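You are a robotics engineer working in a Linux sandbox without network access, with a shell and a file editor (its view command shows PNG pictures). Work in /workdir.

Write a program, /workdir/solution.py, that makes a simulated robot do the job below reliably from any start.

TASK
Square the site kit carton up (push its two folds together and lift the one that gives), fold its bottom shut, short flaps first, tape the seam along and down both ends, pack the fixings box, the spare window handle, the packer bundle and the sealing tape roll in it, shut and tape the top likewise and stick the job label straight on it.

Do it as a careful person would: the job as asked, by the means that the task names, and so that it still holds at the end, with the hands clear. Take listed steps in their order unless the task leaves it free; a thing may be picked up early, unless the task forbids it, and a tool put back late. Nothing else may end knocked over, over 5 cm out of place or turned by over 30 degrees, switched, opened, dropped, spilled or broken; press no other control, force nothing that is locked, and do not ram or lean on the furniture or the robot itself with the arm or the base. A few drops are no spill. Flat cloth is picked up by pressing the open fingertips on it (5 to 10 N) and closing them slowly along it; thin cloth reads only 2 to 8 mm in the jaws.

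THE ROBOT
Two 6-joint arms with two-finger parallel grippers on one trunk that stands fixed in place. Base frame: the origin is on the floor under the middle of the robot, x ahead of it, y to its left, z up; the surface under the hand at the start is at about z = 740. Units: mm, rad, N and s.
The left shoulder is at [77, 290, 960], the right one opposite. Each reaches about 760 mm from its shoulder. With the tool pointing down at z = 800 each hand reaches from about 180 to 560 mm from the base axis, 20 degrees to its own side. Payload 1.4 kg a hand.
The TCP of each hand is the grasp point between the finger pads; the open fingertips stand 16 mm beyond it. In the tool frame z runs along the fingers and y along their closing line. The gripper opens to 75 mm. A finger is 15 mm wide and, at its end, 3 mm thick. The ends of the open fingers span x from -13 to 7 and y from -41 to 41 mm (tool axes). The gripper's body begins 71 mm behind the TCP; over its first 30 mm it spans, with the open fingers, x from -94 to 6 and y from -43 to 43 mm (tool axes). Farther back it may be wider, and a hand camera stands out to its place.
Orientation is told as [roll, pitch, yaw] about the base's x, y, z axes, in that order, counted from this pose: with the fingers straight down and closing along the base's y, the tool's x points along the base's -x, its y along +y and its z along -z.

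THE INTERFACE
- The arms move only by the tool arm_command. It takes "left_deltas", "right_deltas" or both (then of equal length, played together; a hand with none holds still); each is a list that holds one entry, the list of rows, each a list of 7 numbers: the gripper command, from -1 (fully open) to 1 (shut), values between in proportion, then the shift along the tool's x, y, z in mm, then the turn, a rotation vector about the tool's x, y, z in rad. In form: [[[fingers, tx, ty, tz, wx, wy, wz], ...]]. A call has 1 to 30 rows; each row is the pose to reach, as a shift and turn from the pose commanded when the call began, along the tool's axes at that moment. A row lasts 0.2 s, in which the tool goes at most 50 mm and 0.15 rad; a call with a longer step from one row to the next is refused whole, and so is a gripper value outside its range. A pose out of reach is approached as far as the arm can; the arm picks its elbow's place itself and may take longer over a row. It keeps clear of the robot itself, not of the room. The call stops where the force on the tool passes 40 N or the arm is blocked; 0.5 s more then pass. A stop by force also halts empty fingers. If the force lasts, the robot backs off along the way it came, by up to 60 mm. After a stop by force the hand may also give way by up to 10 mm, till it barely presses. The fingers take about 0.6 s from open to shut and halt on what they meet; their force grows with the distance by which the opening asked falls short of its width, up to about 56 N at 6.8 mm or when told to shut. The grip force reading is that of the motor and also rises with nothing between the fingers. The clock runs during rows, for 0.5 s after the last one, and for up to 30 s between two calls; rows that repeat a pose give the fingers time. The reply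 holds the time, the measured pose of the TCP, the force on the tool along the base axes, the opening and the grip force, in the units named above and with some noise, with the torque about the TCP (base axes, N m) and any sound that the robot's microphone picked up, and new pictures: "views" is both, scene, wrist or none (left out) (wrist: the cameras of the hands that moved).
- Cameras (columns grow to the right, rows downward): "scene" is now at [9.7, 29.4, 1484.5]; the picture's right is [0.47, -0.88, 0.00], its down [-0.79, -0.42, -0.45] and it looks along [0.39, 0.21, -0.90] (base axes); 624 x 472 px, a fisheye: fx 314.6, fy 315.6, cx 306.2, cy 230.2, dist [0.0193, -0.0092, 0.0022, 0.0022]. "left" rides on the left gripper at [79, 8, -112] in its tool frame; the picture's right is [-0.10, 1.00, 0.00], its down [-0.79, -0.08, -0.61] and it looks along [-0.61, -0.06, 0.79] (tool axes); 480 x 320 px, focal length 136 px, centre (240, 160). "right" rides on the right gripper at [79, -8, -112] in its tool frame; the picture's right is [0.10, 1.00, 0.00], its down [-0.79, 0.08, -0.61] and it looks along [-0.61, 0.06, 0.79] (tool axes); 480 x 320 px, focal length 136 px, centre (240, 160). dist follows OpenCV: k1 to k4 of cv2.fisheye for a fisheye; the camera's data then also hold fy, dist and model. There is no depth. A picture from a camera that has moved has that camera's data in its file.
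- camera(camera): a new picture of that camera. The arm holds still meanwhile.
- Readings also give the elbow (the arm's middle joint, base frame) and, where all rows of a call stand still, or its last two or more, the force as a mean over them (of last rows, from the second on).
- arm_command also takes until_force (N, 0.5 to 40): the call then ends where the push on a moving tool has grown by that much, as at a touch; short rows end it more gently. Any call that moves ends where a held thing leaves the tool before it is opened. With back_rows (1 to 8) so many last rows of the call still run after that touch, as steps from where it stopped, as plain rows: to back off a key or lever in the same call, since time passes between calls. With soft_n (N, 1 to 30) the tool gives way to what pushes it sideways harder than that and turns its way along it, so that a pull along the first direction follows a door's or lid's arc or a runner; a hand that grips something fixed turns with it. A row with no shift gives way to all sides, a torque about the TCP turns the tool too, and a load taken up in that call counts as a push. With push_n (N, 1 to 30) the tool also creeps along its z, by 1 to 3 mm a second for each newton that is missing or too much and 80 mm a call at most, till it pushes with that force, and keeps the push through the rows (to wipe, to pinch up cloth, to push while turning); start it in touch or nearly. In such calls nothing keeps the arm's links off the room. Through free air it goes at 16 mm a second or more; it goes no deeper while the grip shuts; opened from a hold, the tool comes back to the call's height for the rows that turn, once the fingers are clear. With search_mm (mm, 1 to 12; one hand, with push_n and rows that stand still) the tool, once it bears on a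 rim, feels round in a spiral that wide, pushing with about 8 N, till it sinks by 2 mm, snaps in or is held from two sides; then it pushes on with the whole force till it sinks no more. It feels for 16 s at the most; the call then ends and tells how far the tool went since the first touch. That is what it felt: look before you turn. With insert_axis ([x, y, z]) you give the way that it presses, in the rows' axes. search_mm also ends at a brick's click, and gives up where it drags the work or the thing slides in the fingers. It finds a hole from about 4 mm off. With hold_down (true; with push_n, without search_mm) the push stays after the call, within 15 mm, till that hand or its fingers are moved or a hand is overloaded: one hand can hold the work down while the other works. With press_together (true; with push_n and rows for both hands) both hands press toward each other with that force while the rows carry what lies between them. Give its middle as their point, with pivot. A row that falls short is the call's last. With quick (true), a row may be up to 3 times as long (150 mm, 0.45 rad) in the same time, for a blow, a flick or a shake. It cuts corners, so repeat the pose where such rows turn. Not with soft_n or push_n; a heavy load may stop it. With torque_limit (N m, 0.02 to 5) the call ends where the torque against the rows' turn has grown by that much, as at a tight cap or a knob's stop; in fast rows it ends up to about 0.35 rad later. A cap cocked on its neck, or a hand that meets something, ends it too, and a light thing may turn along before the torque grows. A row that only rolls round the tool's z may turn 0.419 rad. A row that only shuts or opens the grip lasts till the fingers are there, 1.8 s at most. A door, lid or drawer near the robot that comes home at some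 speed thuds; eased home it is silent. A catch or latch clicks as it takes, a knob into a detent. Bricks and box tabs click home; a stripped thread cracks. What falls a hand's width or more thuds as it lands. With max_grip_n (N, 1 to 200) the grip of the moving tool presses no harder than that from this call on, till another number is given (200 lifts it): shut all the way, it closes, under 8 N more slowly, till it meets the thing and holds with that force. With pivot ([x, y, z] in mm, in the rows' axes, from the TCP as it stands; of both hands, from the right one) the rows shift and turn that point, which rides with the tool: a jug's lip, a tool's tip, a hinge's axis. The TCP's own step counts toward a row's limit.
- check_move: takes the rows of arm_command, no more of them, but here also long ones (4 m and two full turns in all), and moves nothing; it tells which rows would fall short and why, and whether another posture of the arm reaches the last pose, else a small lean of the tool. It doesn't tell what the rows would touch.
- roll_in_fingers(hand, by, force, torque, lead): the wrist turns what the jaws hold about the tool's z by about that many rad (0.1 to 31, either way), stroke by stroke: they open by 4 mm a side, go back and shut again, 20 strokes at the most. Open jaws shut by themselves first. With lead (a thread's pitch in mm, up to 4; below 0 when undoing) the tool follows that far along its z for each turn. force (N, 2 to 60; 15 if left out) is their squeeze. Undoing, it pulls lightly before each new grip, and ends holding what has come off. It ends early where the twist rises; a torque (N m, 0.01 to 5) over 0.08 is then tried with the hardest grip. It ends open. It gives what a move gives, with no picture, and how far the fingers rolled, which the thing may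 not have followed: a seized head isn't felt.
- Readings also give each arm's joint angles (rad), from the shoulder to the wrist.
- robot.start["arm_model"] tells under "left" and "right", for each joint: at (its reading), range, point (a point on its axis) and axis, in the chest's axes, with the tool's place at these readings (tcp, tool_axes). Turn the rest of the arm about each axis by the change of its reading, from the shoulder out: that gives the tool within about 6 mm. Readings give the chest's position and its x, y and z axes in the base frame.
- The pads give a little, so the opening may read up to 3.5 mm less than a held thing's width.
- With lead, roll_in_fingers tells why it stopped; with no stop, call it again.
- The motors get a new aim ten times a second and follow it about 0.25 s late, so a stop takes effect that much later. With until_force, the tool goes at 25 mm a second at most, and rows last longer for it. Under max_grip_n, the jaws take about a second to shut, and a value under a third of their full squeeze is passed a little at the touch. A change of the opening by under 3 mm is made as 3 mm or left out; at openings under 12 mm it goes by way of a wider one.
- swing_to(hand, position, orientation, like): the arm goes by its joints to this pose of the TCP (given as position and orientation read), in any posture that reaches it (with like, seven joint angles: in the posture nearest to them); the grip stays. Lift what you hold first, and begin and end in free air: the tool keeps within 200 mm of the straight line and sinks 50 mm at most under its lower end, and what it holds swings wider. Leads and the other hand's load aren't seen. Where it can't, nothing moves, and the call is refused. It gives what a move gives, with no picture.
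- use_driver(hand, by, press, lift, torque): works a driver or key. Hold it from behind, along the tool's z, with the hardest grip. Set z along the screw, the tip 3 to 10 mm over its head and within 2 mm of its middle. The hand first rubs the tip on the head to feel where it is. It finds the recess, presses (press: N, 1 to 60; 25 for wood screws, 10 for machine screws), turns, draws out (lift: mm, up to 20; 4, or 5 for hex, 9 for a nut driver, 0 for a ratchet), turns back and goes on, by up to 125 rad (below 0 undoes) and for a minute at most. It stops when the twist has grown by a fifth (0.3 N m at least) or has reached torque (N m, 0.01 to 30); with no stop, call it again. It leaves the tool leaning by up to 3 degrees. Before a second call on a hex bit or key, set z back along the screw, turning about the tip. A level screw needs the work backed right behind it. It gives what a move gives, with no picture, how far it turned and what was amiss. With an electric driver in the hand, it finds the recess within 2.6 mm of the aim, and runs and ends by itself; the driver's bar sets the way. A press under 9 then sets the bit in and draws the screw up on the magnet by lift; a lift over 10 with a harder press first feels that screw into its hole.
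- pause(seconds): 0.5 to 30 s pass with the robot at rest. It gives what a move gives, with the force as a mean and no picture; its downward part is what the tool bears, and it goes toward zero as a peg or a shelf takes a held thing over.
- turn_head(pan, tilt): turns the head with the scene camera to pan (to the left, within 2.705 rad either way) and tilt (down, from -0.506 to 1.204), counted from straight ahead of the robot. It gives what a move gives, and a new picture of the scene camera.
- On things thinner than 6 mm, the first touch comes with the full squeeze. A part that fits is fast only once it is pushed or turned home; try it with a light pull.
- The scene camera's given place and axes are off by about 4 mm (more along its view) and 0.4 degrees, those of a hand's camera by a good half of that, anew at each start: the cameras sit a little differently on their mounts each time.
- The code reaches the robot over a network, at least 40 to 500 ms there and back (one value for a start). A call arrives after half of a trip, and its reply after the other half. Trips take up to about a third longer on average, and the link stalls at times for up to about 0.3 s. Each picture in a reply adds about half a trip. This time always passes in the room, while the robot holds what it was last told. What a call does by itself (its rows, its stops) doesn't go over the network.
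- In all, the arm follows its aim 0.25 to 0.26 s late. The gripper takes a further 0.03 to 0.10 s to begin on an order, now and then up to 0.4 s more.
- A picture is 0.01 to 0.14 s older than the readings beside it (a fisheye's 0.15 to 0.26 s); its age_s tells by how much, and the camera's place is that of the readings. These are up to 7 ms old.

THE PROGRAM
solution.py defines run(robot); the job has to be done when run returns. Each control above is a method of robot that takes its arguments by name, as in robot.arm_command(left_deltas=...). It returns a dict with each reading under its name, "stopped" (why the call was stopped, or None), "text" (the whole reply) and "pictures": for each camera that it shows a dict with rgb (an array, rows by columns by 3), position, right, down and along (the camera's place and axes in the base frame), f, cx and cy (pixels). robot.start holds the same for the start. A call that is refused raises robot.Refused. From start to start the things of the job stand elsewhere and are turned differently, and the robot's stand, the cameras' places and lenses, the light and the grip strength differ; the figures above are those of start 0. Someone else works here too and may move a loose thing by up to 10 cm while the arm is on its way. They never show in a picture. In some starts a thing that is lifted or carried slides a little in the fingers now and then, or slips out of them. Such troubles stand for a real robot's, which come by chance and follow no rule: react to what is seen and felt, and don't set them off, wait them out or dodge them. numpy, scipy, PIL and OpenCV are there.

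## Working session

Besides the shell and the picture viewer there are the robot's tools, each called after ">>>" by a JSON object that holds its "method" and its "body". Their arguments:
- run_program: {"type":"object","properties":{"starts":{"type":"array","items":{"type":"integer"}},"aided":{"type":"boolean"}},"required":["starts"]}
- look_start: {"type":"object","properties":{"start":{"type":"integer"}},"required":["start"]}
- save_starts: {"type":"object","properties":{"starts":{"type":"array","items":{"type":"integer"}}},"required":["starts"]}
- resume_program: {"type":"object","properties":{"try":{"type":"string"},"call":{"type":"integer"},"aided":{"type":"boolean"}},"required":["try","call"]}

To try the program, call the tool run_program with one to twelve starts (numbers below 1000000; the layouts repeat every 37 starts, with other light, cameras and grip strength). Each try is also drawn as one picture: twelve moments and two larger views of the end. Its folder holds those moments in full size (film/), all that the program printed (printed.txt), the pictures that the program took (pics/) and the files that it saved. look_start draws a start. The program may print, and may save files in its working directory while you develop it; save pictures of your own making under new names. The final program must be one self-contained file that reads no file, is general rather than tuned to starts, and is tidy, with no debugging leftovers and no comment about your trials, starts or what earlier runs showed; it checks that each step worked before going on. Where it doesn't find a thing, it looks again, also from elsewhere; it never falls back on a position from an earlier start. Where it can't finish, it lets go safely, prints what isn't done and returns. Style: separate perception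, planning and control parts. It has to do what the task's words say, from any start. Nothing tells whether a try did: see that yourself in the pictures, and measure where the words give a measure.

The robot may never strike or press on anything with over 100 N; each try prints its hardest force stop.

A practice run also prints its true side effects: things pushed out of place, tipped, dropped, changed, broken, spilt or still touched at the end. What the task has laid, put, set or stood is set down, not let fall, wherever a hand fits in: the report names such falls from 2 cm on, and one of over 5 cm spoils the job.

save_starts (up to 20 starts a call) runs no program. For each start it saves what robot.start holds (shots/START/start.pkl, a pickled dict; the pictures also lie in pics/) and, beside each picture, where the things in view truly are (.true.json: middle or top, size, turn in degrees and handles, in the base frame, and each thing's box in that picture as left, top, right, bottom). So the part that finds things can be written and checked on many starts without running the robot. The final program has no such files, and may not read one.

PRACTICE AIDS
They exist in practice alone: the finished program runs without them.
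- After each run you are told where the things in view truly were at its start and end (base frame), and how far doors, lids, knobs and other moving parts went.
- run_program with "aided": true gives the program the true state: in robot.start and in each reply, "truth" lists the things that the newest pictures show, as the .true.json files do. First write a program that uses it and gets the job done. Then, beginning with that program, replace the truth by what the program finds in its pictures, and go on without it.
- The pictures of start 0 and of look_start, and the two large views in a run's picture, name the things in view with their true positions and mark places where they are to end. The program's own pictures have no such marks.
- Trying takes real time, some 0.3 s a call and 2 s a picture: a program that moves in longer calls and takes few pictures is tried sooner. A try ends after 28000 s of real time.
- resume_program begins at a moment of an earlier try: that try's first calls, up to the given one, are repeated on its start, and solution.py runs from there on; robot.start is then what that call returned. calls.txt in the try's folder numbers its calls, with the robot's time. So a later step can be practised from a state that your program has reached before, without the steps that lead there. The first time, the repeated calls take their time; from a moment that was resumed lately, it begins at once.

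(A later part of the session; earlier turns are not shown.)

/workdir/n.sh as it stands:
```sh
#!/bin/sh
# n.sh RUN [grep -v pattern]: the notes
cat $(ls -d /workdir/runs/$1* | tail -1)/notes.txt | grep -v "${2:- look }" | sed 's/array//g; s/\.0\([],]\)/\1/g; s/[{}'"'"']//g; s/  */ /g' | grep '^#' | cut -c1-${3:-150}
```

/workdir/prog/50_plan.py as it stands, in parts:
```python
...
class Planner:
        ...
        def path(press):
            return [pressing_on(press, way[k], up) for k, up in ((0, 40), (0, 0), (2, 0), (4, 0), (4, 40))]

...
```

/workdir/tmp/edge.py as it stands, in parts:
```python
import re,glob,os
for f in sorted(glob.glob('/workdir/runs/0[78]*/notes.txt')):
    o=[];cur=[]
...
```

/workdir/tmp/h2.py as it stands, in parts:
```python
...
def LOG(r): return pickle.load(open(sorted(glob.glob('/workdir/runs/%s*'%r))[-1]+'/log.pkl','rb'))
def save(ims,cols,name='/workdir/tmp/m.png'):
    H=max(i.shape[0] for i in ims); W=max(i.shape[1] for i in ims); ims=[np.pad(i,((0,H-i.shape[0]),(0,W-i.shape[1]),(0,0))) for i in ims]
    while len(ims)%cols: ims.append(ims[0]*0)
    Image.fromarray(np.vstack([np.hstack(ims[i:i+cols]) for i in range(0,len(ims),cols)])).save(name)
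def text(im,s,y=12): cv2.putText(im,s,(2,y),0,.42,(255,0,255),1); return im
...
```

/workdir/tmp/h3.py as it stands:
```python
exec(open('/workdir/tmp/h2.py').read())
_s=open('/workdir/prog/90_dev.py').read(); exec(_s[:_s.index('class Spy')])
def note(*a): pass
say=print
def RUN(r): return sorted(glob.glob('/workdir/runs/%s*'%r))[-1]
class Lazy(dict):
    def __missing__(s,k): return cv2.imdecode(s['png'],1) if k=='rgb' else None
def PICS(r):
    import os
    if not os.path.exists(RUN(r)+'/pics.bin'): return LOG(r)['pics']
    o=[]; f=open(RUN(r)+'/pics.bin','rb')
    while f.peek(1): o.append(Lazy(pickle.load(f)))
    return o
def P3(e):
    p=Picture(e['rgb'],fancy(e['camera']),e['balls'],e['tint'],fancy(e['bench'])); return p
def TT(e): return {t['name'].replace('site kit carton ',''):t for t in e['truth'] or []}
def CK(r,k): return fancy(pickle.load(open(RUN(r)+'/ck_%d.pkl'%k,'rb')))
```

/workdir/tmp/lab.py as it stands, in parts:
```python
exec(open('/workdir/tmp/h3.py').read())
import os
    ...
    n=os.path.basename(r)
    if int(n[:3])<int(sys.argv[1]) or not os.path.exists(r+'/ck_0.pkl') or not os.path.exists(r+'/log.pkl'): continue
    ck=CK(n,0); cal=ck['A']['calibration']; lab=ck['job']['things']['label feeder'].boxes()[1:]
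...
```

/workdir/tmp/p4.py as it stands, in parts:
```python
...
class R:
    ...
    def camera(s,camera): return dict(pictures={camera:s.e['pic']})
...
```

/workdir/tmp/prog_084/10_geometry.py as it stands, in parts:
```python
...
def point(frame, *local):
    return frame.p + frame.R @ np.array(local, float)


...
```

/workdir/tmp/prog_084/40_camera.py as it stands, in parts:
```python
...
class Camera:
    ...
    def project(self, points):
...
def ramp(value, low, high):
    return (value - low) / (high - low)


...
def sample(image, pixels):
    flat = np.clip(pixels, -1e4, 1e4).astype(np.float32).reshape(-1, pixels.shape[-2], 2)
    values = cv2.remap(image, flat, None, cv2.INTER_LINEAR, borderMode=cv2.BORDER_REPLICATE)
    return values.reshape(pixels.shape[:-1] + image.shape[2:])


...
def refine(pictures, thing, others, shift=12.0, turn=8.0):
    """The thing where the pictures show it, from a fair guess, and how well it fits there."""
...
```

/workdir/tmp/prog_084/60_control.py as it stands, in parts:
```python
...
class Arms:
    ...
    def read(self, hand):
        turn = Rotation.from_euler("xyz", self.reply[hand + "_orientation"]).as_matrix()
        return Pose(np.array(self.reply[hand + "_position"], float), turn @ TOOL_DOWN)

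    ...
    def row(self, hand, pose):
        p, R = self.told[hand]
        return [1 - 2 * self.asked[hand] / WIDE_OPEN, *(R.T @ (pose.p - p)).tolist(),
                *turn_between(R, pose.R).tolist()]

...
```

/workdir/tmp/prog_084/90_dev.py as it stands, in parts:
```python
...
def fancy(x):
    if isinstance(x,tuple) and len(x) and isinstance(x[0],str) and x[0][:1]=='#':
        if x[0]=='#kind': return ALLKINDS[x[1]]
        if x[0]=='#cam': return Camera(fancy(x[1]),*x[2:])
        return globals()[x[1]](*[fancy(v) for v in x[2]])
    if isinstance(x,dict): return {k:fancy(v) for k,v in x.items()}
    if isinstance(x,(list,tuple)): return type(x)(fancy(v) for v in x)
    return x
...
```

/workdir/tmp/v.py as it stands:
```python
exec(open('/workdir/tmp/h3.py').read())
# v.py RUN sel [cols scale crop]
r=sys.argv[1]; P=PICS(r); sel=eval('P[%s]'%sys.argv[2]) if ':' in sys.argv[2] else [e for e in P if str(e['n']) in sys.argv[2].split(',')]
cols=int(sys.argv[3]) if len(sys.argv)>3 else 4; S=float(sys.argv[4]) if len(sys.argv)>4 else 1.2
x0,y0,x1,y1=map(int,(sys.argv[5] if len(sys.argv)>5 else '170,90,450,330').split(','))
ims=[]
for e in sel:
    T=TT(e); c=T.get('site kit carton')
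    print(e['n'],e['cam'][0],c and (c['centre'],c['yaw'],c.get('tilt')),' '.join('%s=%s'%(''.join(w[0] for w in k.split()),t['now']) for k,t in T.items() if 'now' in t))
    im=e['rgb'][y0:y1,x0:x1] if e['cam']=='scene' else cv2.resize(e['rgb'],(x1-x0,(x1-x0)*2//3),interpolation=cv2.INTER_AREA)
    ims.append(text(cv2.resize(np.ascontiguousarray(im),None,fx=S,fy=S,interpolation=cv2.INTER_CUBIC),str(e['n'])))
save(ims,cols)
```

```bash
cd /workdir; sed -n 1,433p prog/40_camera.py
```

```text
# --------------------------------------------------------------------------------------
# Perception
# --------------------------------------------------------------------------------------

class Camera:
    """A pinhole or fisheye camera at a place in the base frame."""

    def __init__(self, pose, focal, centre, distortion=None):
        self.pose, self.focal, self.centre = pose, np.array(focal, float), np.array(centre, float)
        self.distortion = distortion

    @classmethod
    def of(cls, picture):
        axes = np.array([picture["right"], picture["down"], picture["along"]], float).T
        u, _, v = np.linalg.svd(axes)
        return cls(Pose(np.array(picture["position"], float), u @ v),
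                   (picture["f"], picture.get("fy", picture["f"])), (picture["cx"], picture["cy"]),
                   tuple(picture["dist"]) if picture.get("model") == "fisheye" else None)

    def at(self, pose):
        return Camera(pose, self.focal, self.centre, self.distortion)

    def project(self, points):
        local = (points - self.pose.p) @ self.pose.R
        if not self.distortion:
            return local[..., :2] / np.maximum(local[..., 2:], 1e-3) * self.focal + self.centre
        r = np.maximum(np.linalg.norm(local[..., :2], axis=-1, keepdims=True), 1e-9)
        angle = np.arctan2(r, local[..., 2:])
        bent = angle * np.polyval([*self.distortion[::-1], 1.0], angle ** 2)
        return local[..., :2] * bent / r * self.focal + self.centre


def ramp(value, low, high):
    return (value - low) / (high - low)


def least(*values):
    return functools.reduce(np.minimum, values)


def sample(image, pixels):
    flat = np.clip(pixels, -1e4, 1e4).astype(np.float32).reshape(-1, pixels.shape[-2], 2)
    values = cv2.remap(image, flat, None, cv2.INTER_LINEAR, borderMode=cv2.BORDER_REPLICATE)
    return values.reshape(pixels.shape[:-1] + image.shape[2:])


def level_grid(xs, ys, z):
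    x, y = np.meshgrid(xs, ys, indexing="ij")
    return np.stack([x, y, np.full(x.shape, z)], axis=-1)


class Picture:
    """A picture, its camera, the balls that stand for the arms, and how well each pixel
    matches each of the colours that things have, judged against the bench's own green."""

    def __init__(self, rgb, camera, arms, tint, bench):
        self.rgb = cv2.GaussianBlur(np.asarray(rgb, np.float32), (0, 0), 0.6)
        self.camera, self.arms, self.bench = camera, arms, bench
        self.tint = self.bench_tint(tint)
        r, g, b = np.moveaxis(self.rgb / self.tint, 2, 0)
        self.light = (r + g + b) / 3
        dim = np.clip(self.light, 0.25, 1.0)
        warm, purple = (r - b) / (0.4 + 0.6 * dim), (r + b - 2 * g) / dim
        self.colours = {  # 0 or less where it is not that colour, 1 or more where it surely is
            "warm": ramp(warm, 0.05, 0.19),
            "red": ramp((r - g) / (0.4 + 0.6 * dim), 0.25, 0.5),
            "green": least(ramp(-purple * dim, 0.05, 0.22), ramp(g - r, -0.02, 0.03)),
            "dark": least(ramp(6 * purple - self.light - 2 * warm, -0.68, -0.33),
                          ramp(warm, 0.25, 0.15), ramp(self.light, 1.15, 1.02)),
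            "white": least(ramp(self.light, 0.92, 1.12), ramp(purple, 0.005, 0.055),
                           ramp(warm - purple, 0.15, 0.08)),
            "bench": least(ramp(np.abs(warm), 0.15, 0.06), ramp(np.abs(purple), 0.11, 0.04),
                           ramp(self.light, 0.3, 0.45))}

    def bench_tint(self, otherwise):
        """The commonest greenish colour where the bench is."""
        points = level_grid(np.arange(300, 760, 8), np.arange(-760, 400, 8), TABLE).reshape(-1, 3)
        points = points[self.shows(points)]
        if len(points) > 100:
            seen = sample(self.rgb, self.camera.project(points)) + 1
            hue = np.log(seen[:, [0, 2]] / seen[:, 1:2])
            likely = (hue[:, 0] < 0.04) & (hue.sum(1) < -0.02) & (hue[:, 0] > -0.3) & (seen[:, 1] > 60)
            if likely.sum() > 100:
                seen, hue = seen[likely], hue[likely]
                tried = hue[::len(hue) // 100]
                common = tried[(cdist(tried, hue) < 0.025).sum(1).argmax()]
                return np.median(seen[np.linalg.norm(hue - common, axis=1) < 0.04], axis=0)
        return np.median(self.rgb, axis=(0, 1)) + 1 if otherwise is None else otherwise

    def shows(self, points):
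        """Which points are in the picture and not behind an arm."""
        pixels = self.camera.project(points)
        inside = np.all((pixels > 3) & (pixels < np.array(self.rgb.shape[1::-1]) - 4), axis=-1)
        rays, centres = points - self.camera.pose.p, self.arms[:, :3] - self.camera.pose.p
        far = np.linalg.norm(rays, axis=-1, keepdims=True)
        along = np.clip((rays / far) @ centres.T, 0, far)
        squared = (centres ** 2).sum(1) - along * (2 * (rays / far) @ centres.T - along)
        return inside & np.all(squared > (self.arms[:, 3] + 6) ** 2, axis=-1)

    def against_bench(self, points):
        """Which points have the bench behind them. Its rim and the floor have the things' colours."""
        if self.bench is None:
            return np.ones(len(points), bool)
        eye = self.camera.pose.p
        behind = eye + (points - eye) * (eye[2] - TABLE) / np.maximum(eye[2] - points[:, 2:], 1.0)
        return overhang(self.bench, behind) < -8


class Outline:
    """Points along the outline of some solids as a picture shows them, each between two corners."""

    def __init__(self, picture, solids, others=()):
        eye = picture.camera.pose.p
        points = np.vstack([solid.points for solid in solids])
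        towards = -UP if eye[2] > points[:, 2].max() + 40 else unit(points.mean(0) - eye)
        axes = tool_axes(towards, np.array([0.6, 0.7, 0.4]))

        def flat(places):
            local = (places - eye) @ axes
            return (local[:, :2] / np.maximum(local[:, 2:], 1.0)).astype(np.float32)

        shapes = list(solids) + [s for s in others if np.all((s.points - eye) @ towards > 10)]
        hulls = [cv2.convexHull(flat(s.points), returnPoints=False)[:, 0] for s in shapes]
        firsts = np.cumsum([0] + [len(solid.points) for solid in solids])
        rows = []
        for k, (solid, hull) in enumerate(zip(solids, hulls)):
            for i, j in zip(hull + firsts[k], np.roll(hull, -1) + firsts[k]):
                seen = np.linalg.norm(cross(unit(points[i] - eye), unit(points[j] - eye)))
                count = int(seen * picture.camera.focal[0] / 2.5 + 0.7)
                rows += [(k, i, j, (n + 0.5) / count) for n in range(count)]
        rows = np.array(rows).reshape(-1, 4)
        self.solid, self.start, self.end = rows[:, :3].T.astype(int)
        self.share = rows[:, 3:]
        places = self.places(solids)
        keep = picture.shows(places)
        pixel, on_edge = 1 / picture.camera.focal[0], flat(places)
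        normals = outward(flat(points[self.end]) - flat(points[self.start]))
        far = [np.linalg.norm(s.points.mean(0) - eye) for s in shapes]
        for k, (shape, hull) in enumerate(zip(shapes, hulls)):
            alike = np.array([s.colour == shape.colour or (s.colour != "white" if k < len(solids) else
                                                         s.colour == "bench" or far[k] < far[n])
                              for n, s in enumerate(solids)])
            polygon = flat(shape.points)[hull]
            hidden = (within(polygon, on_edge, -pixel if k < len(solids) else 2 * pixel)
                      | within(polygon, on_edge + 2 * pixel * normals, pixel / 2))
            keep &= ~(alike[self.solid] & (self.solid != k) & hidden)
        self.solid, self.start, self.end, self.share = (
            part[keep] for part in (self.solid, self.start, self.end, self.share))

    def places(self, solids, further=0.0):
        points = np.vstack([solid.points for solid in solids])
        return points[self.start] + (points[self.end] - points[self.start]) * (self.share + further)


def outward(edges):
    return edges[:, ::-1] * (1, -1) / np.maximum(np.linalg.norm(edges, axis=1)[:, None], 1e-9)


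def within(polygon, points, margin):
    normals = outward(np.roll(polygon, -1, axis=0) - polygon)
    return np.all(points @ normals.T - (polygon * normals).sum(1) < margin, axis=1)


def find_edges(picture, outline, solids, camera, reach):
    """For each point of an outline: the outward normal, the pixel along it where the solid's
    colour ends, and whether it clearly does."""
    pixels = camera.project(outline.places(solids))
    normals = outward(camera.project(outline.places(solids, 0.01)) - pixels)
    steps = np.arange(-reach - 4, reach + 4.1, 0.5)
    lines = pixels[:, None] + normals[:, None] * steps[:, None]
    match = np.zeros(lines.shape[:2], np.float32)
    for k in set(outline.solid):
        mine = outline.solid == k
        match[mine] = sample(picture.colours[solids[k].colour], lines[mine])
    kernel = np.array([[1, 1, 1, 1, 1, 0.5, 0, -0.5, -1, -1, -1, -1, -1]], np.float32) / 5.5
    fall = cv2.filter2D(np.clip(match, 0, 1), -1, kernel)
    best = (fall - 0.35 * (steps / (reach + 2)) ** 2)[:, 8:-8].argmax(axis=1) + 8
    change = np.gradient(sample(picture.rgb, lines), axis=1)
    change = (change ** 2).sum(axis=2) + 8 * ((change - change.mean(2, keepdims=True)) ** 2).sum(axis=2)
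    steep, offset = change * np.maximum(-np.gradient(match, axis=1), 0) + 1e-9, steps[best]
    for _ in range(2):
        weights = steep * (np.abs(steps - offset[:, None]) < 2.1)
        offset = weights @ steps / weights.sum(1)
    return normals, pixels + normals * offset[:, None], fall[np.arange(len(best)), best] > 0.35


Fit = namedtuple("Fit", "values support points")


def fit_outlines(views, guess, spread, reaches):
    """Adjusts values, which are known to about `spread`, until outlines lie on their edges.

    Each view is a picture, a function from the values to its camera and the solids, and the
    other solids about. The support is the share of outline points that end up on an edge,
    of those where an edge can be expected to show.
    """
    guess, spread = np.array(guess, float), np.array(spread, float)
    values = guess.copy()
    for reach in reaches:
        slopes, misses, clear, counts = [], [], [], []
        for picture, scene, others in views:
            camera, solids = scene(values)
            picture.camera = camera
            outline = Outline(picture, solids, others)
            if not len(outline.solid):
                continue
            normals, edges, found = find_edges(picture, outline, solids, camera, reach)
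            counts.append(picture.against_bench(outline.places(solids)))
            offsets = []
            for change in (0, *np.diag(spread / 100)):
                camera, solids = scene(values + change)
                offsets.append(((camera.project(outline.places(solids)) - edges) * normals).sum(1))
            slopes.append((np.array(offsets[1:]) - offsets[0]).T * 100)
            misses.append(offsets[0])
            clear.append(found)
        if not misses:
            return Fit(guess, 0.0, 0)
        slopes, misses, clear = np.vstack(slopes), np.hstack(misses), np.hstack(clear)
        step = np.zeros(len(values))
        for scale in np.geomspace(reach, max(reach / 5, 0.8), 5):
            weights = clear / (1 + ((misses + slopes @ step) / scale) ** 2) ** 2 / (4 + scale ** 2)
            step = np.linalg.solve((slopes.T * weights) @ slopes + np.eye(len(step)),
                                   (guess - values) / spread - (slopes.T * weights) @ misses)
        values, misses = values + step * spread, misses + slopes @ step
    met = clear & (np.abs(misses) < 1.6)
    count = np.sum(met | np.hstack(counts))
    return Fit(values, met.sum() / max(count, 0.65 * len(met)), count)


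def solids_of(things):
    return [solid for thing in things for solid in thing.solids()]


def refine(pictures, thing, others, shift=12.0, turn=8.0):
    """The thing where the pictures show it, from a fair guess, and how well it fits there."""
    def changed(values):
        return Thing(thing.kind, Spot(*values[:3]), tuple(values[3:]))

    def scene(camera):
        return lambda values: (camera, changed(values).solids())

    fold = 2.5 if thing.kind is not LYING else 0.1 if thing.angles[0] < 5 else 8.0
    fit = fit_outlines([(p, scene(p.camera), solids_of(others)) for p in pictures],
                       [*thing.spot, *thing.angles],
                       [shift, shift, 1e-3 if thing.kind.yaws == ROUND else turn] + [fold] * len(thing.angles),
                       (9, 6, 4, 3, 3) if pictures[0].camera.distortion else (15, 9, 6, 4, 3))
    return changed(fit.values), fit


CELL = 4.0


def cast(solids, eye, z, origin, size):
    """Masks, by colour, of the shadows that solids throw from the eye onto a level grid."""
    masks = {}
    for colour, points in solids:
        shadow = eye[:2] + (points[:, :2] - eye[:2]) * (z - eye[2]) / (points[:, 2:] - eye[2])
        hull = cv2.convexHull(np.round((shadow - origin)[:, ::-1] * 16 / CELL).astype(np.int32))
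        for mask in masks.values():
            cv2.fillConvexPoly(mask, hull, 0.0, shift=4)
        cv2.fillConvexPoly(masks.setdefault(colour, np.zeros(size, np.float32)), hull, 1.0, shift=4)
    return masks


def search(picture, thing, others, radius, yaws):
    """The likeliest place of a thing within a radius: its colours, with the bench around them."""
    eye = picture.camera.pose.p
    points = np.vstack([solid.points for solid in thing.solids()])
    z, here = points[:, 2].mean(), np.array(thing.spot[:2])
    half = int((1.25 * np.linalg.norm(points[:, :2] - here, axis=1).max() + 30) / CELL)
    steps = np.arange(-half - int(radius / CELL), half + int(radius / CELL) + 1) * CELL
    grid = level_grid(here[0] + steps, here[1] + steps, z)
    taken = sum(cast(solids_of(others), eye, z, grid[0, 0, :2], grid.shape[:2]).values(),
                np.zeros(grid.shape[:2], np.float32))
    known = picture.shows(grid) & (cv2.dilate(taken, np.ones((3, 3))) == 0)
    pixels = picture.camera.project(grid)

    def seen(colour, otherwise):
        match = np.clip(sample(picture.colours[colour], pixels), 0, 1)
        return np.where(known, match, otherwise).astype(np.float32)

    inside = {colour: seen(colour, 0.25) for colour, _ in thing.solids()}
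    around = seen("bench", 0.6)
    off_bench = overhang(picture.bench, grid[half:-half, half:-half]) > 0
    best = (-1.0, None)
    for yaw in yaws:
        turned = thing.moved(thing.spot._replace(yaw=yaw))
        masks = cast(turned.solids(), eye, z, here - half * CELL, (2 * half + 1,) * 2)
        whole = sum(masks.values())
        ring = cv2.dilate(whole, np.ones((7, 7))) - cv2.dilate(whole, np.ones((3, 3)))
        score = cv2.matchTemplate(around, ring / ring.sum(), cv2.TM_CCORR)
        for colour, mask in masks.items():
            score += 1.5 * cv2.matchTemplate(inside[colour], mask / whole.sum(), cv2.TM_CCORR)
        score[off_bench] = 0
        cell = np.array(np.unravel_index(score.argmax(), score.shape))
        if score.max() > best[0]:
            best = score.max(), Spot(*(here + (cell - int(radius / CELL)) * CELL), yaw)
    return thing.moved(best[1]), best[0] / 2.5


def fit_bench(picture):
    """The bench by its front and left rim; its known size also sets the head camera right."""
    grid = level_grid(np.arange(100, 1100, CELL), np.arange(-900, 760, CELL), TABLE)
    green = sample(picture.colours["bench"], picture.camera.project(grid)) > 0.5
    _, regions = cv2.connectedComponents(cv2.morphologyEx(green.astype(np.uint8), cv2.MORPH_OPEN,
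                                                          np.ones((4, 4))), connectivity=4)
    ahead = regions[np.abs(grid[..., 1]) < 250]
    top = grid[regions == np.bincount(ahead[ahead > 0], minlength=2).argmax()]
    front, left = np.percentile(top[:, 0], 1) - 5, np.percentile(top[:, 1], 99) + 8
    camera = picture.camera

    def scene(values):
        eye = Pose(camera.pose.p + values[3] * UP, rotation([*values[4:], 0]) @ camera.pose.R)
        return camera.at(eye), Thing(BENCH, Spot(*values[:3])).solids()

    guess = [front + BENCH_DEPTH / 2, left - BENCH_WIDTH / 2, 0, 0, 0, 0]
    fit = fit_outlines([(picture, scene, [])], guess, [20, 20, 3, 7, 0.008, 0.008], (12, 8, 5, 3, 3))
    picture.camera = scene(fit.values)[0]
    return Thing(BENCH, Spot(*fit.values[:3])), fit


def fit_hand(hand, sightings, things):
    """A hand's calibration from its pictures of known things.

    A sighting is a picture, the joint readings and the camera's pose on the tool.
    """
    def scene(camera, q, on_tool, solids):
        def seen(values):
            calibration = Calibration.of(values)
            eye = compose(compose(calibration.tool(hand, q), on_tool), calibration.mount)
            return camera.at(eye), solids
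        return seen

    views = [(picture, scene(picture.camera, q, on_tool, thing.solids()),
              solids_of(other for other in things if other is not thing and other.kind is not BENCH))
             for picture, q, on_tool in sightings for thing in things if thing.kind is not LEAFLET]
    fit = fit_outlines(views, np.zeros(15), Calibration.SPREAD, (22, 16, 10, 6, 4, 3))
    return Calibration.of(fit.values), fit


def slots_favour(picture, flat):
    """How much darker the flat carton is where its slots should be than where they would be
    if it lay the other way round."""
    def darkest(x):
        places = np.array([[point(flat.frame, x + dx, side * y, 8) for dx in range(-12, 13, 2)]
                           for side in (-1, 1) for y in range(55, 116, 4)])
        light = sample(picture.light, picture.camera.project(places))[picture.shows(places).all(1)]
        return np.mean(np.median(light, axis=1) - light.min(axis=1)) if len(light) else 0.0

    return darkest(WIDTH - LENGTH / 2) - darkest(LENGTH / 2)


def turned_round(lying):
    """The lying carton with its ends swapped. If it is flat, its other half lies underneath."""
    return lying.moved(Spot(*point(lying.frame, WIDTH * is_flat(lying), 0, 0)[:2], wrap(lying.spot.yaw + 180)))


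def fits(fit):
    return fit.points >= 12 and fit.support >= 0.5


def has_moved(picture, thing, others):
    """Whether the picture suits some other place clearly better. Arms may hide much of the thing."""
    found, fit = refine([picture], thing, others)
    note('confirm',thing.kind.name,np.array(found.spot)-thing.spot,np.array(found.angles),fit.support,fit.points)
    if fit.support > 0.65 and fit.points > 25:
        return not near(found.spot, thing.spot, 11, 7)
    here, elsewhere = (search(picture, thing, others, radius, thing.spot.yaw + np.arange(-turn, turn + 1, 8))[1]
                       for radius, turn in ((8, 0), (110, 32)))
    note('scores',here,elsewhere)
    return elsewhere > here + 0.07


def cover(picture, thing):
    """How much more of the area within a thing's outline has its colours than has not."""
    steps, z = np.arange(-100, 100) * CELL, TABLE + 100
    grid = level_grid(thing.spot.x + steps, thing.spot.y + steps, z)
    masks = cast(thing.solids(), picture.camera.pose.p, z, grid[0, 0, :2], grid.shape[:2])
    known, pixels = picture.shows(grid), picture.camera.project(grid)
    return sum(np.sum(mask * known * (2 * np.clip(sample(picture.colours[colour], pixels), 0, 1) - 1))
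               for colour, mask in masks.items())


def lid_evidence(picture, thing):
    """For or against a shape of the carton: only a shut face on top has no dark part."""
    if thing.kind not in (ON_END, UPRIGHT, UPSIDE_DOWN):
        return 0
    walls, shut = thing.boxes()[0], min(thing.angles, default=90) > 80
    shares = level_grid(np.linspace(-0.85, 0.85, 15), np.linspace(-0.8, 0.8, 11), 1.0).reshape(-1, 3)
    red = sample(picture.rgb, picture.camera.project(walls.centre + shares * walls.half @ walls.axes.T))[:, 0]
    even = np.percentile(red, 8) > 0.82 * np.median(red)
    return int(shut) if even == shut else -1


def find(picture, guesses, others, radius, any_way=False):
    """The guess that the picture bears out best, moved by up to a radius, and its support."""
    found = [Choice(0.0, None)]
    for thing in guesses:
        yaws = thing.kind.yaws if any_way else thing.spot.yaw + np.arange(-40, 41, 8)
        score = 1.0
        for reach in (radius, 40) if radius > 200 else (radius,) if radius else ():
            thing, score = search(picture, thing, others, reach, yaws)
        thing, fit = refine([picture], thing, others)
        if fit.support < 0.85:
            thing, fit = max([(thing, fit), *(refine([picture], guess, others) for guess in skewed(thing))],
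                             key=lambda fitted: fitted[1].support)
        note('find',thing.kind.name,radius,np.array(thing.spot),np.array(thing.angles),score,fit.support,fit.points,lid_evidence(picture,thing))
        if fits(fit) and score > 0.45:
            found.append(Choice(fit.support + 0.12 * lid_evidence(picture, thing), thing))
    enough = max(choice.merit for choice in found) - 0.15
    return max((choice for choice in found if choice.merit >= enough),
               key=lambda choice: cover(picture, choice.option) if choice.option else 0)


def tape_share(picture, carton):
    """The share of the seam, and of the strip down the near end, that has the tape's deeper orange."""
    def share(places):
        rows = np.array([[point(rim(carton), x, y, z) for y in (-10, 10, -48, 48)] for x, z in places])
        rgb = sample(picture.rgb / picture.tint, picture.camera.project(rows))
        paleness = rgb[..., 2] / (rgb[..., 0] + 1e-3)
        return np.mean(paleness[:, :2].max(1) < 0.92 * paleness[:, 2:].mean(1))

    return share((x, CARD) for x in range(-100, 101, 10)), share((-TO_END, z) for z in range(-26, -13, 3))


def find_label(picture, frame):
    """Where a label lies that should lie in a level frame, and how well it fits there."""
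    height = frame.p[2] - TABLE
    kind = rigid("label", EITHER_END, cuboid("white", (-LABEL_LENGTH / 2, LABEL_LENGTH / 2),
                                             (-LABEL_WIDTH / 2, LABEL_WIDTH / 2), (height, height + 0.5)))
    return refine([picture], Thing(kind, spot_of(frame)), [], 15.0, 12.0)
```

```bash
cd /workdir; python3 tmp/v.py 087_start445 215,233 2 3 200,90,450,320 | cut -c1-200; ./n.sh 087_start445 'follow\|bend' 230 | awk -F'[# ]' '$2>=160 && $2<=300' | cut -c1-230 | head -70
```

```text
215 s None 
233 s None 
#162 find carton 0 [ 404.3 -49.7 -101.1] [93.] 1.00 0.76 165 0
#162 find carton 0 [ 399.7 -72.1 -101.4] [2.] 1.00 0.18 172 0
#162 find carton 130 [ 404.5 -49.1 -101.1] [92.8] 0.86400807 0.77 165 0
#162 find carton 130 [ 508.8 -3.7 -137.3] [2.] 0.7179121 0.05 164 0
#162 find carton 130 [ 358.5 -53.6 -101.4] [ 0. 1.4 0. -0.1] 0.8126901 0.34 186 -1
#162 find carton 130 [ 508.7 -3.6 -137.2] [2.] 0.71792114 0.05 164 0
#162 find carton 130 [ 404.8 -46.8 -101.1] [91.9] 0.7343008 0.76 165 0
#162 find carton 130 [ 404.5 -49.1 -101.1] [92.8] 0.86400807 0.77 165 0
#162 look [(leaf, [747, -153, 0]), (cart, [404, -50, -101]), (tape, [506, -467, 4]), (labe, [606, 173, -18]), (fixi, [303, 404, 12]), (wind, [308, 335, 2]), (pack, [429, 403, 6]), (seal, [525, 400, 6])]
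#162 == 2 square the carton up cpu 3.32 clock 405.80
#163 find carton 0 [ 404.5 -49.6 -101.1] [93.] 1.00 0.76 165 0
#163 find carton 130 [ 404.5 -49.6 -101.1] [93.] 0.86694527 0.76 165 0
#163 find carton 130 [ 364.1 -26. -101. ] [ 2.4 0. 0.1 -0.2] 0.80254155 0.36 190 -1
#163 find carton 130 [ 508.1 6.7 -130.1] [2.] 0.71711177 0.07 164 0
#163 find carton 130 [ 404.8 -48.2 -101.1] [92.4] 0.73214346 0.77 165 0
#163 find carton 130 [ 404.5 -49.7 -101.1] [93.] 0.8633135 0.76 165 0
#163 look [(leaf, [747, -153, 0]), (cart, [404, -50, -101]), (tape, [507, -467, 4]), (labe, [606, 173, -18]), (fixi, [303, 404, 12]), (wind, [308, 335, 2]), (pack, [429, 403, 6]), (seal, [525, 400, 6])]
#163 shift 1.62 [405 -20 -90] (24, False)
#167 confirm carton [-0.2 0.2 -0. ] [92.9] 0.74 141
#175 cage 7 28.40 [-0. -0.5 -0.2]
#177 cage 14 22.00 [-0.1 -1.4 0.6]
#178 pinch 3.20
#186 find carton 0 [411.3 -13.8 -89.7] [-1.5 -0.2 -0.3 -0.2] 1.00 0.71 180 0
#186 find carton 0 [ 423.7 -43.9 -106.5] [90.2] 1.00 0.24 165 0
#186 find carton 130 [411.3 -13.8 -89.9] [-1.5 -0. -0.3 -0.2] 0.78784084 0.71 180 0
#186 find carton 130 [455. 1.6 -90.1] [74.6] 0.7688141 0.38 161 0
#186 find carton 130 [411.3 -13.9 -89.9] [-1.5 -0.1 -0.2 -0.2] 0.78243417 0.71 180 0
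#186 find carton 130 [469.2 28.1 -71.1] [2.] 0.73639727 0.17 162 0
#186 find carton 130 [454.7 38.4 -89.9] [33.7] 0.77454555 0.25 169 0
#186 find carton 130 [455. 3. -90.1] [74.] 0.7674104 0.38 161 0
#186 find carton 660 [ 397.6 -767.2 -92.4] [ 0. 0. -0.2 0. ] 0.6837911 0.11 51 -1
#186 find carton 660 [445.3 -27.3 -2.3] [86.2] 0.790952 0.43 162 0
#186 find carton 660 [ 397.6 -767.2 -92.4] [ 0. 0. -0.2 0. ] 0.6837911 0.11 51 -1
#186 find carton 660 [571.7 -63.8 169.3] [2.] 0.7664951 0.16 155 0
#186 find carton 660 [ 446.2 -29.5 -179.6] [78.1] 0.8038457 0.38 157 0
#186 find carton 660 [445.2 -27.3 -2.1] [85.9] 0.7830871 0.43 164 0
#186 look [(leaf, [747, -153, 0]), (cart, [411, -14, -90]), (tape, [506, -467, 4]), (labe, [606, 173, -18]), (fixi, [303, 404, 12]), (wind, [308, 335, 2]), (pack, [429, 403, 6]), (seal, [525, 400, 6])]
#186 == 3 turn its bottom up cpu 6.23 clock 477.40
#187 find carton 0 [411.4 -13.3 -89.7] [-2.1 0.1 -0.6 -0.5] 1.00 0.71 179 0
#187 find carton 130 [411.2 -13.5 -90. ] [-2.1 0.1 -0.4 -0.5] 0.7905229 0.71 180 0
#187 find carton 130 [411.2 -14. -90.1] [-1.4 -0. -0.2 -0.2] 0.7917949 0.71 180 0
#187 find carton 130 [467.2 27.6 -70.7] [2.] 0.74382293 0.17 162 0
#187 find carton 130 [454.9 -3.2 -89.9] [76.5] 0.7793764 0.40 161 0
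#187 find carton 130 [455. 3.1 -90.1] [73.9] 0.7751145 0.37 161 0
#187 find carton 660 [ 397.7 -767.7 -92. ] [-1.5 -0.2 -0.6 -0.2] 0.68225044 0.13 52 -1
#187 find carton 660 [ 397.8 -767.9 -92.2] [ 0. 0. -0.2 0. ] 0.68226874 0.13 52 -1
#187 find carton 660 [555.5 -77.5 159.9] [2.] 0.7709843 0.20 158 0
#187 find carton 660 [455.1 -24.8 90.8] [78.6] 0.7987975 0.44 160 0
#187 find carton 660 [439.2 -33.6 -19.5] [84.5] 0.79158413 0.23 165 0
#187 look [(leaf, [747, -153, 0]), (cart, [411, -14, -90]), (tape, [506, -467, 4]), (labe, [606, 173, -18]), (fixi, [303, 404, 12]), (wind, [307, 335, 2]), (pack, [429, 403, 6]), (seal, [525, 400, 6])]
#191 confirm carton [0.1 0.6 0.4] [-2.3 -0.2 -0.6 -0.7] 0.71 179
#212 == 4 fold the bottom short flaps cpu 4.44 clock 562.40
#215 find carton 0 [411.9 -14.8 -90.6] [85. 85. -0.7 -0.2] 1.00 0.67 174 0
#215 find carton 130 [411.8 -14.9 -90.7] [85. 85. -0.6 -0.3] 0.7885849 0.68 174 0
#215 find carton 130 [412. -14.8 -90.7] [85. 85. -0.4 0.3] 0.79150486 0.69 172 0
#215 find carton 130 [411.8 -14.7 -91.2] [85. 85. -0.1 24.9] 0.79083097 0.66 176 0
#215 find carton 130 [411.7 -14.8 -91.2] [85. 85. -0.2 53. ] 0.794115 0.61 176 0
#215 find carton 130 [411.8 -14.8 -90.5] [85. 85. 25. 0.3] 0.8490736 0.61 165 0
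#215 find carton 130 [411.7 -14.6 -91. ] [85. 85. 25. 25.] 0.851167 0.59 169 0
#215 find carton 130 [411.6 -14.8 -90.9] [85. 85. 25. 53.] 0.84358835 0.53 169 0
#215 find carton 130 [411.8 -14.7 -90.3] [85. 85. 53.1 0.3] 0.88639057 0.50 199 0
#215 find carton 130 [411.8 -14.4 -90.7] [85. 85. 53.1 24.9] 0.8823272 0.47 202 0
#215 find carton 130 [411.7 -14.6 -90.5] [85. 85. 53.1 53. ] 0.87613714 0.41 204 0
#215 find carton 130 [411.8 -14.7 -90.7] [85. 85. 90. 90.] 0.87381494 0.49 188 -1
#215 find carton 660 [411.9 -14.9 -90.8] [85. 85. -0.6 -0.2] 0.78707504 0.69 174 0
#215 find carton 660 [412. -14.8 -90.9] [85. 85. -0.3 0.3] 0.78751963 0.70 172 0
#215 find carton 660 [411.8 -14.7 -91.3] [85. 85. -0.2 24.9] 0.7915653 0.66 176 0
#215 find carton 660 [396.7 -24.1 67.3] [85. 85. 0.1 53. ] 0.78709143 0.18 198 -1
#215 find carton 660 [411.8 -14.8 -90.5] [85. 85. 24.9 0.3] 0.852522 0.62 165 0
#215 find carton 660 [411.8 -14.6 -91. ] [85. 85. 25. 24.9] 0.8489521 0.59 169 0
```

View /workdir/tmp/m.png

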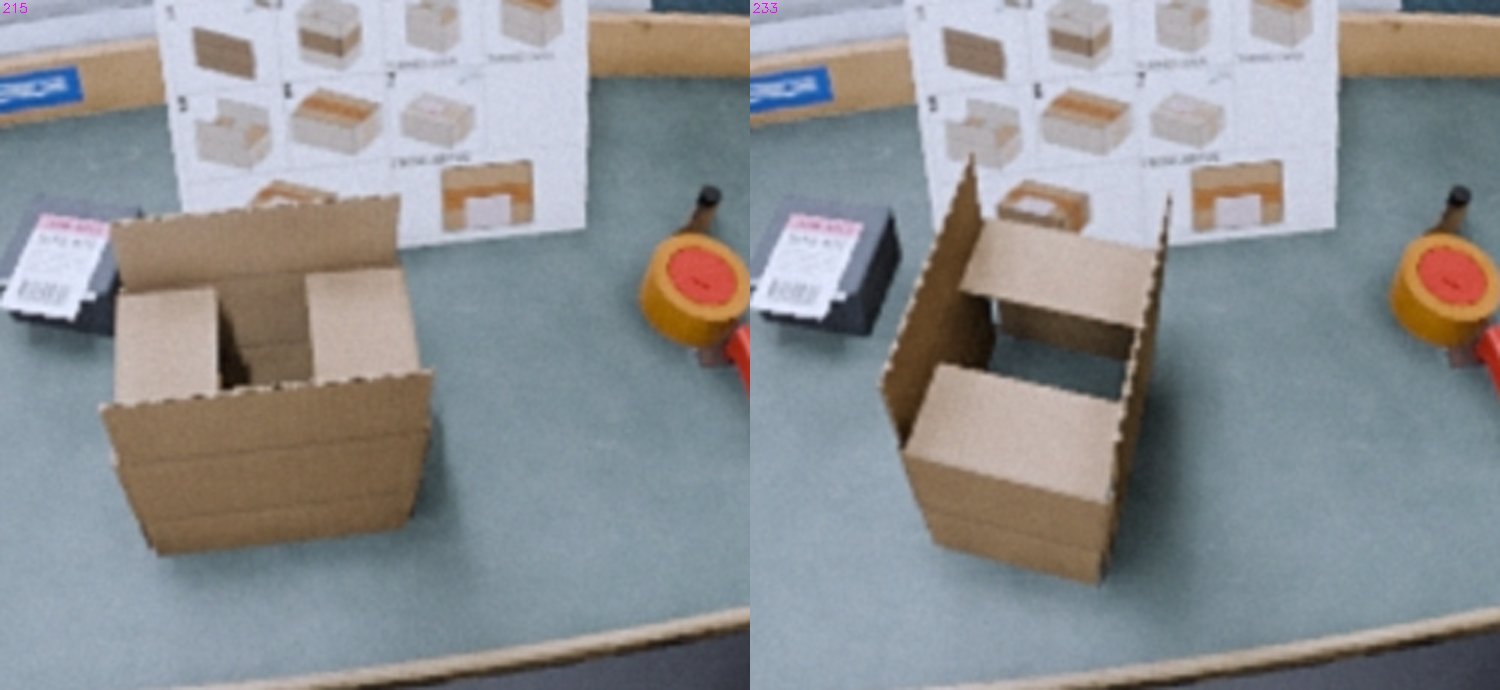

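```bash
cd /workdir; cat > tmp/a2.py <<'EOF'
exec(open('/workdir/tmp/h3.py').read())
ims=[]
for e in PICS('087_start445'):
    if e['n'] in (215,233):
        p=P3(e); print(p.tint)
        for c in ('warm','white','bench'):
            ims.append(text(cv2.resize(np.repeat((np.clip(p.colours[c],0,1)*255).astype(np.uint8)[90:320,200:450,None],3,2),None,fx=2,fy=2),c))
save(ims,3)
# leaflet and carton warmth over runs
import os
for r in sorted(glob.glob('/workdir/runs/08[2-7]*')):
    n=os.path.basename(r)
    if not os.path.exists(r+'/ck_0.pkl'): continue
    T=CK(n,0)['job']['things']; e=[e for e in PICS(n) if e['cam']=='scene' and e['things'] and len(e['things'])>6][0]; p=P3(e)
    r_,g,b=np.moveaxis(p.rgb/p.tint,2,0); dim=np.clip(p.light,.25,1); warm=(r_-b)/(.4+.6*dim)
    L=T['leaflet']; pts=np.array([point(L.frame,.513*z-96,y,z) for z in range(10,160,10) for y in range(-190,191,10)])
    w=sample(warm.astype(np.float32),p.camera.project(pts)); li=sample(p.light,p.camera.project(pts))
    C=T['carton']; pts=np.array([point(C.frame,x,y,7) for x in range(-90,240,10) for y in range(-100,101,10)])
    wc=sample(warm.astype(np.float32),p.camera.project(pts))
    s=[float(l.split()[-3]) for l in open(r+'/notes.txt') if 'find carton 0 ' in l]
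    print(n[:3],n[9:],p.tint.round(),'leaflet %.2f l%.2f carton %.2f'%(np.percentile(w,35),np.median(li),np.median(wc)),'support med %.2f'%np.median(s))
EOF
python3 tmp/a2.py
```

```text
[119.2 137.9 146. ]
[116.8 135.6 143.5]
082 304 [160. 162. 155.] leaflet 0.10 l1.34 carton 0.36 support med 0.95
082 305 [151. 164. 159.] leaflet 0.10 l1.38 carton 0.38 support med 0.93
082 306 [157. 165. 156.] leaflet 0.07 l1.27 carton 0.35 support med 0.92
082 308 [180. 199. 197.] leaflet 0.13 l1.33 carton 0.37 support med 0.92
082 311 [157. 163. 155.] leaflet 0.07 l1.34 carton 0.32 support med 0.95
082 327 [182. 192. 185.] leaflet 0.05 l1.32 carton 0.36 support med 0.81
082 349 [150. 156. 148.] leaflet 0.11 l1.38 carton 0.39 support med 0.96
082 351 [149. 160. 155.] leaflet 0.09 l1.28 carton 0.36 support med 0.90
082 352 [157. 175. 172.] leaflet 0.11 l1.38 carton 0.40 support med 0.93
082 353 [148. 160. 153.] leaflet 0.10 l1.40 carton 0.40 support med 0.94
082 354 [140. 149. 142.] leaflet 0.13 l1.44 carton 0.43 support med 0.81
082 357 [179. 194. 190.] leaflet 0.08 l1.35 carton 0.38 support med 0.94
083 378 [160. 167. 161.] leaflet 0.09 l1.33 carton 0.36 support med 0.96
083 382 [145. 156. 154.] leaflet 0.10 l1.34 carton 0.37 support med 0.93
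083 385 [164. 177. 172.] leaflet 0.06 l1.36 carton 0.34 support med 0.97
083 395 [144. 157. 153.] leaflet 0.12 l1.36 carton 0.38 support med 0.96
083 397 [155. 173. 169.] leaflet 0.10 l1.37 carton 0.36 support med 0.95
083 398 [143. 152. 145.] leaflet 0.08 l1.30 carton 0.34 support med 0.89
083 400 [164. 173. 166.] leaflet 0.10 l1.34 carton 0.37 support med 0.94
083 401 [145. 161. 158.] leaflet 0.11 l1.42 carton 0.41 support med 1.00
083 402 [143. 153. 147.] leaflet 0.10 l1.37 carton 0.38 support med 0.95
083 403 [163. 173. 173.] leaflet 0.10 l1.30 carton 0.35 support med 0.96
083 405 [146. 165. 170.] leaflet 0.13 l1.33 carton 0.38 support med 0.94
083 406 [146. 157. 150.] leaflet 0.13 l1.42 carton 0.43 support med 0.93
084 411 [151. 168. 166.] leaflet 0.12 l1.39 carton 0.44 support med 0.95
084 412 [149. 156. 150.] leaflet 0.13 l1.39 carton 0.42 support med 0.93
084 415 [144. 156. 155.] leaflet 0.11 l1.34 carton 0.38 support med 0.95
084 419 [155. 158. 146.] leaflet 0.06 l1.35 carton 0.33 support med 0.92
084 426 [149. 162. 159.] leaflet 0.13 l1.37 carton 0.42 support med 0.94
084 428 [130. 141. 137.] leaflet 0.11 l1.47 carton 0.42 support med 0.94
084 431 [154. 164. 161.] leaflet 0.10 l1.36 carton 0.37 support med 0.96
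084 435 [141. 143. 134.] leaflet 0.11 l1.34 carton 0.38 support med 0.91
084 436 [156. 158. 149.] leaflet 0.08 l1.35 carton 0.37 support med 0.93
084 438 [141. 152. 148.] leaflet 0.10 l1.38 carton 0.39 support med 0.96
084 439 [148. 172. 172.] leaflet 0.12 l1.35 carton 0.37 support med 0.96
084 442 [182. 193. 185.] leaflet 0.04 l1.34 carton 0.35 support med 0.94
087 445 [133. 150. 161.] leaflet 0.14 l1.41 carton 0.43 support med 0.67
087 449 [145. 157. 152.] leaflet 0.09 l1.32 carton 0.37 support med 0.95
087 452 [158. 166. 162.] leaflet 0.10 l1.32 carton 0.34 support med 0.96
087 453 [146. 157. 154.] leaflet 0.11 l1.36 carton 0.37 support med 0.88
087 456 [167. 183. 180.] leaflet 0.09 l1.37 carton 0.37 support med 0.96
087 458 [159. 165. 159.] leaflet 0.08 l1.34 carton 0.37 support med 0.93
087 463 [156. 164. 158.] leaflet 0.10 l1.43 carton 0.42 support med 0.91
087 464 [146. 155. 151.] leaflet 0.10 l1.39 carton 0.39 support med 0.91
087 470 [149. 162. 155.] leaflet 0.12 l1.38 carton 0.36 support med 0.93
087 471 [167. 174. 169.] leaflet 0.11 l1.33 carton 0.35 support med 0.94
087 473 [151. 159. 153.] leaflet 0.11 l1.36 carton 0.38 support med 0.93
087 480 [154. 159. 146.] leaflet 0.08 l1.38 carton 0.37 support med 0.86
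```

View /workdir/tmp/m.png

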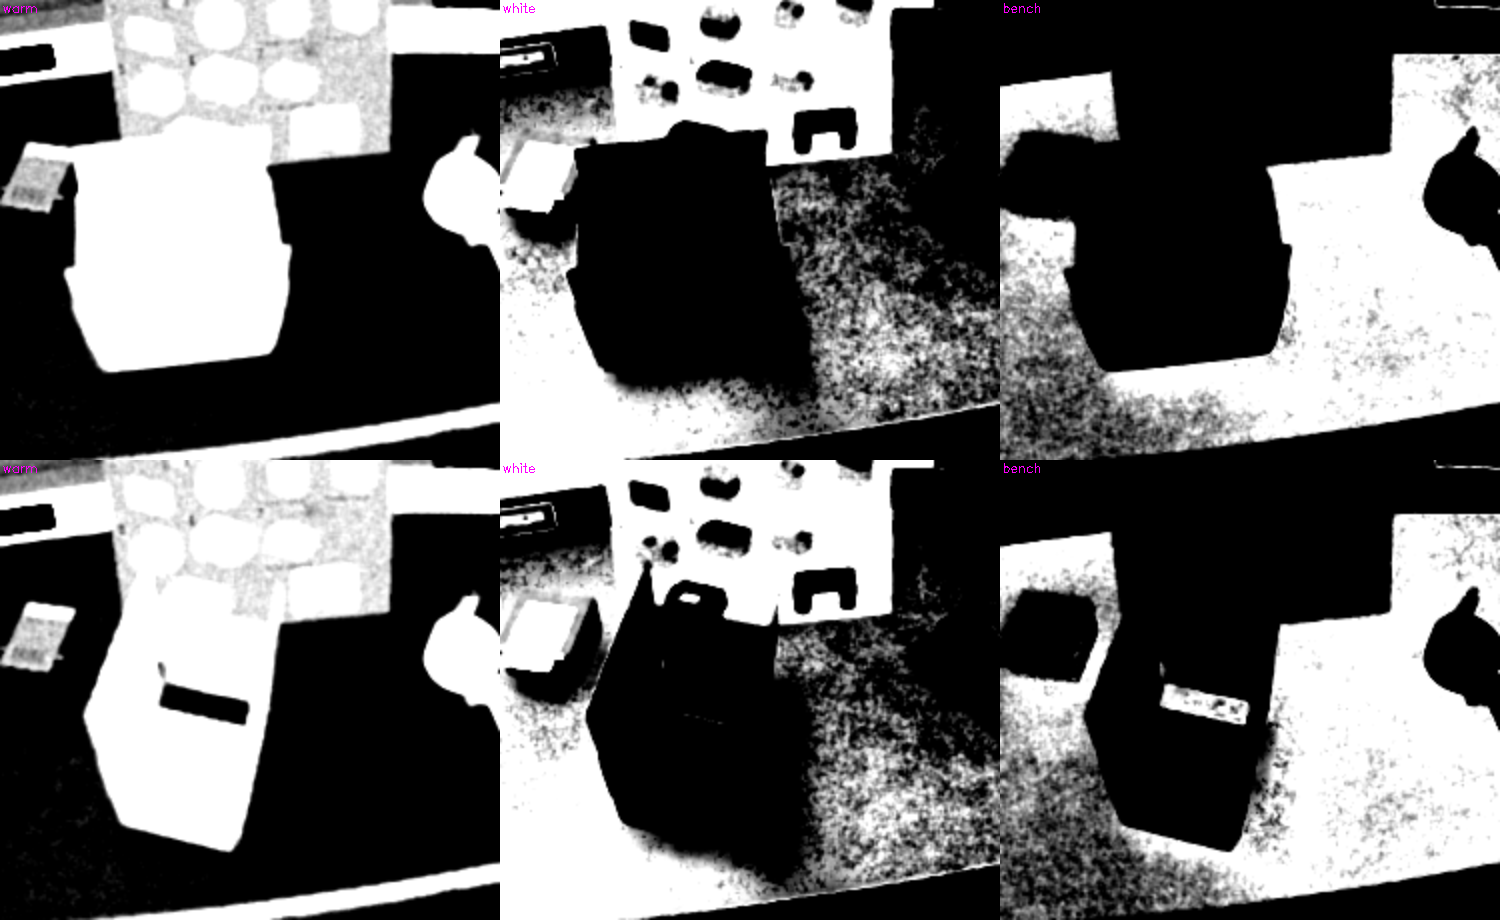

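```bash
cd /workdir; cp -r prog tmp/prog_087; cat tmp/ed.py; cat tmp/h2.py | head -20; cat > tmp/a3.py <<'EOF'
exec(open('/workdir/tmp/h3.py').read())
import os
from multiprocessing import Pool
VAR=[(0,1.1),(0.3,1.1),(0.45,1.15),(0.35,1.0)]
def one(n):
    P=[e for e in PICS(n) if e['cam']=='scene']; calls={c['n']:c for c in LOG(n)['calls']}
    out=[]
    for e,nx in list(zip(P,P[1:]))[4::5]:
        T=fancy(nx['things'])
        if len(e['balls'])==0 or 'carton' not in T or abs(e['q']['left'][0]+1.3)>.15 or abs(e['q']['right'][0]+1.3)>.15: continue
        p=P3(e); r_,g,b=np.moveaxis(p.rgb/p.tint,2,0); dim=np.clip(p.light,.25,1); warm=(r_-b)/(.4+.6*dim)
        c=T['carton']; o=[t for k,t in T.items() if k!='carton']; row=[]
        for k,l0 in VAR:
            p.colours['warm']=ramp(warm-k*np.maximum(p.light-l0,0),.05,.19).astype(np.float32)
            f,fit=refine([p],c,o); row.append((fit.support,*f.spot))
        if max(r[0] for r in row)>.6: out.append(row)
    out=np.array(out)
    return n,out
if __name__=='__main__':
    runs=[os.path.basename(r) for r in sorted(glob.glob('/workdir/runs/08[3-7]*')) if os.path.exists(r+'/ck_0.pkl')]
    A=[]
    with Pool(2) as pool:
        for n,o in pool.imap(one,runs):
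            if len(o): A.append(o); 
            if len(o) and o[:,0,0].mean()<.88: print(n,len(o),o[:,:,0].mean(0).round(2).tolist(),o[:,:,0].min(0).round(2).tolist())
    A=np.vstack(A); print(len(A),'mean',A[:,:,0].mean(0).round(3).tolist(),'below .78',(A[:,:,0]<.78).mean(0).round(3).tolist(),'worse',(A[:,:,0]<A[:,:1,0]-.05).mean(0).round(3).tolist())
    print('shift',np.percentile(np.abs(A[:,:,1:]-A[:,:1,1:]),95,axis=0).round(2).tolist())
EOF
OMP_NUM_THREADS=1 python3 tmp/a3.py
```

```text
def sub(f,a,b,c=1):
    import glob
    f=glob.glob('/workdir/prog/%s*'%f)[0]; s=open(f).read(); assert a in s,(f,a); assert c!=1 or s.count(a)==1,('many',a); open(f,'w').write(s.replace(a,b))
def cut(f,a,b,new=''):
    import glob
    f=glob.glob('/workdir/prog/%s*'%f)[0]; s=open(f).read(); i=s.index(a); j=s.index(b,i+1) if b else len(s); open(f,'w').write(s[:i]+new+s[j:])
import pickle, sys, glob, json, time
from PIL import Image
for f in sorted(glob.glob('/workdir/prog/[0-8]*.py')): exec(compile(open(f).read(),f,'exec'))
np.set_printoptions(precision=2, suppress=True, linewidth=160)
def LOG(r): return pickle.load(open(sorted(glob.glob('/workdir/runs/%s*'%r))[-1]+'/log.pkl','rb'))
def save(ims,cols,name='/workdir/tmp/m.png'):
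    H=max(i.shape[0] for i in ims); W=max(i.shape[1] for i in ims); ims=[np.pad(i,((0,H-i.shape[0]),(0,W-i.shape[1]),(0,0))) for i in ims]
    while len(ims)%cols: ims.append(ims[0]*0)
    Image.fromarray(np.vstack([np.hstack(ims[i:i+cols]) for i in range(0,len(ims),cols)])).save(name)
def text(im,s,y=12): cv2.putText(im,s,(2,y),0,.42,(255,0,255),1); return im
def rect(pic,c,yaw,z,w,h,mm=0.5,cam=None,grid=20):
    cam=cam or Camera.of(pic); u,v=np.meshgrid(np.arange(-w/2,w/2,mm),-np.arange(-h/2,h/2,mm))
    P=np.array([c[0],c[1],z])+u[...,None]*heading(yaw)+v[...,None]*heading(yaw+90); uv=cam.project(P).astype(np.float32)
    im=cv2.remap(pic['rgb'],uv[...,0],uv[...,1],cv2.INTER_CUBIC)
    if grid:
        for x in np.arange(-400,401,grid):
            for y in np.arange(-400,401,grid): cv2.circle(im,(int((x+w/2)/mm),int((h/2-y)/mm)),1 if x or y else 2,(0,0,255),-1)
    return im
def TR(e): return {t['name'].replace('site kit carton ',''):t for t in e['truth']}
def balls_of(last):
087_start445 6 [0.87, 0.92, 0.92, 0.92] [0.71, 0.84, 0.84, 0.85]
087_start480 13 [0.86, 0.87, 0.87, 0.86] [0.66, 0.66, 0.66, 0.66]
404 mean [0.938, 0.942, 0.942, 0.939] below .78 [0.03, 0.017, 0.015, 0.02] worse [0.0, 0.005, 0.007, 0.02]
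shift [[0.0, 0.0, 0.0], [0.38, 0.17, 0.11], [0.42, 0.18, 0.12], [0.5, 0.29, 0.19]]
```

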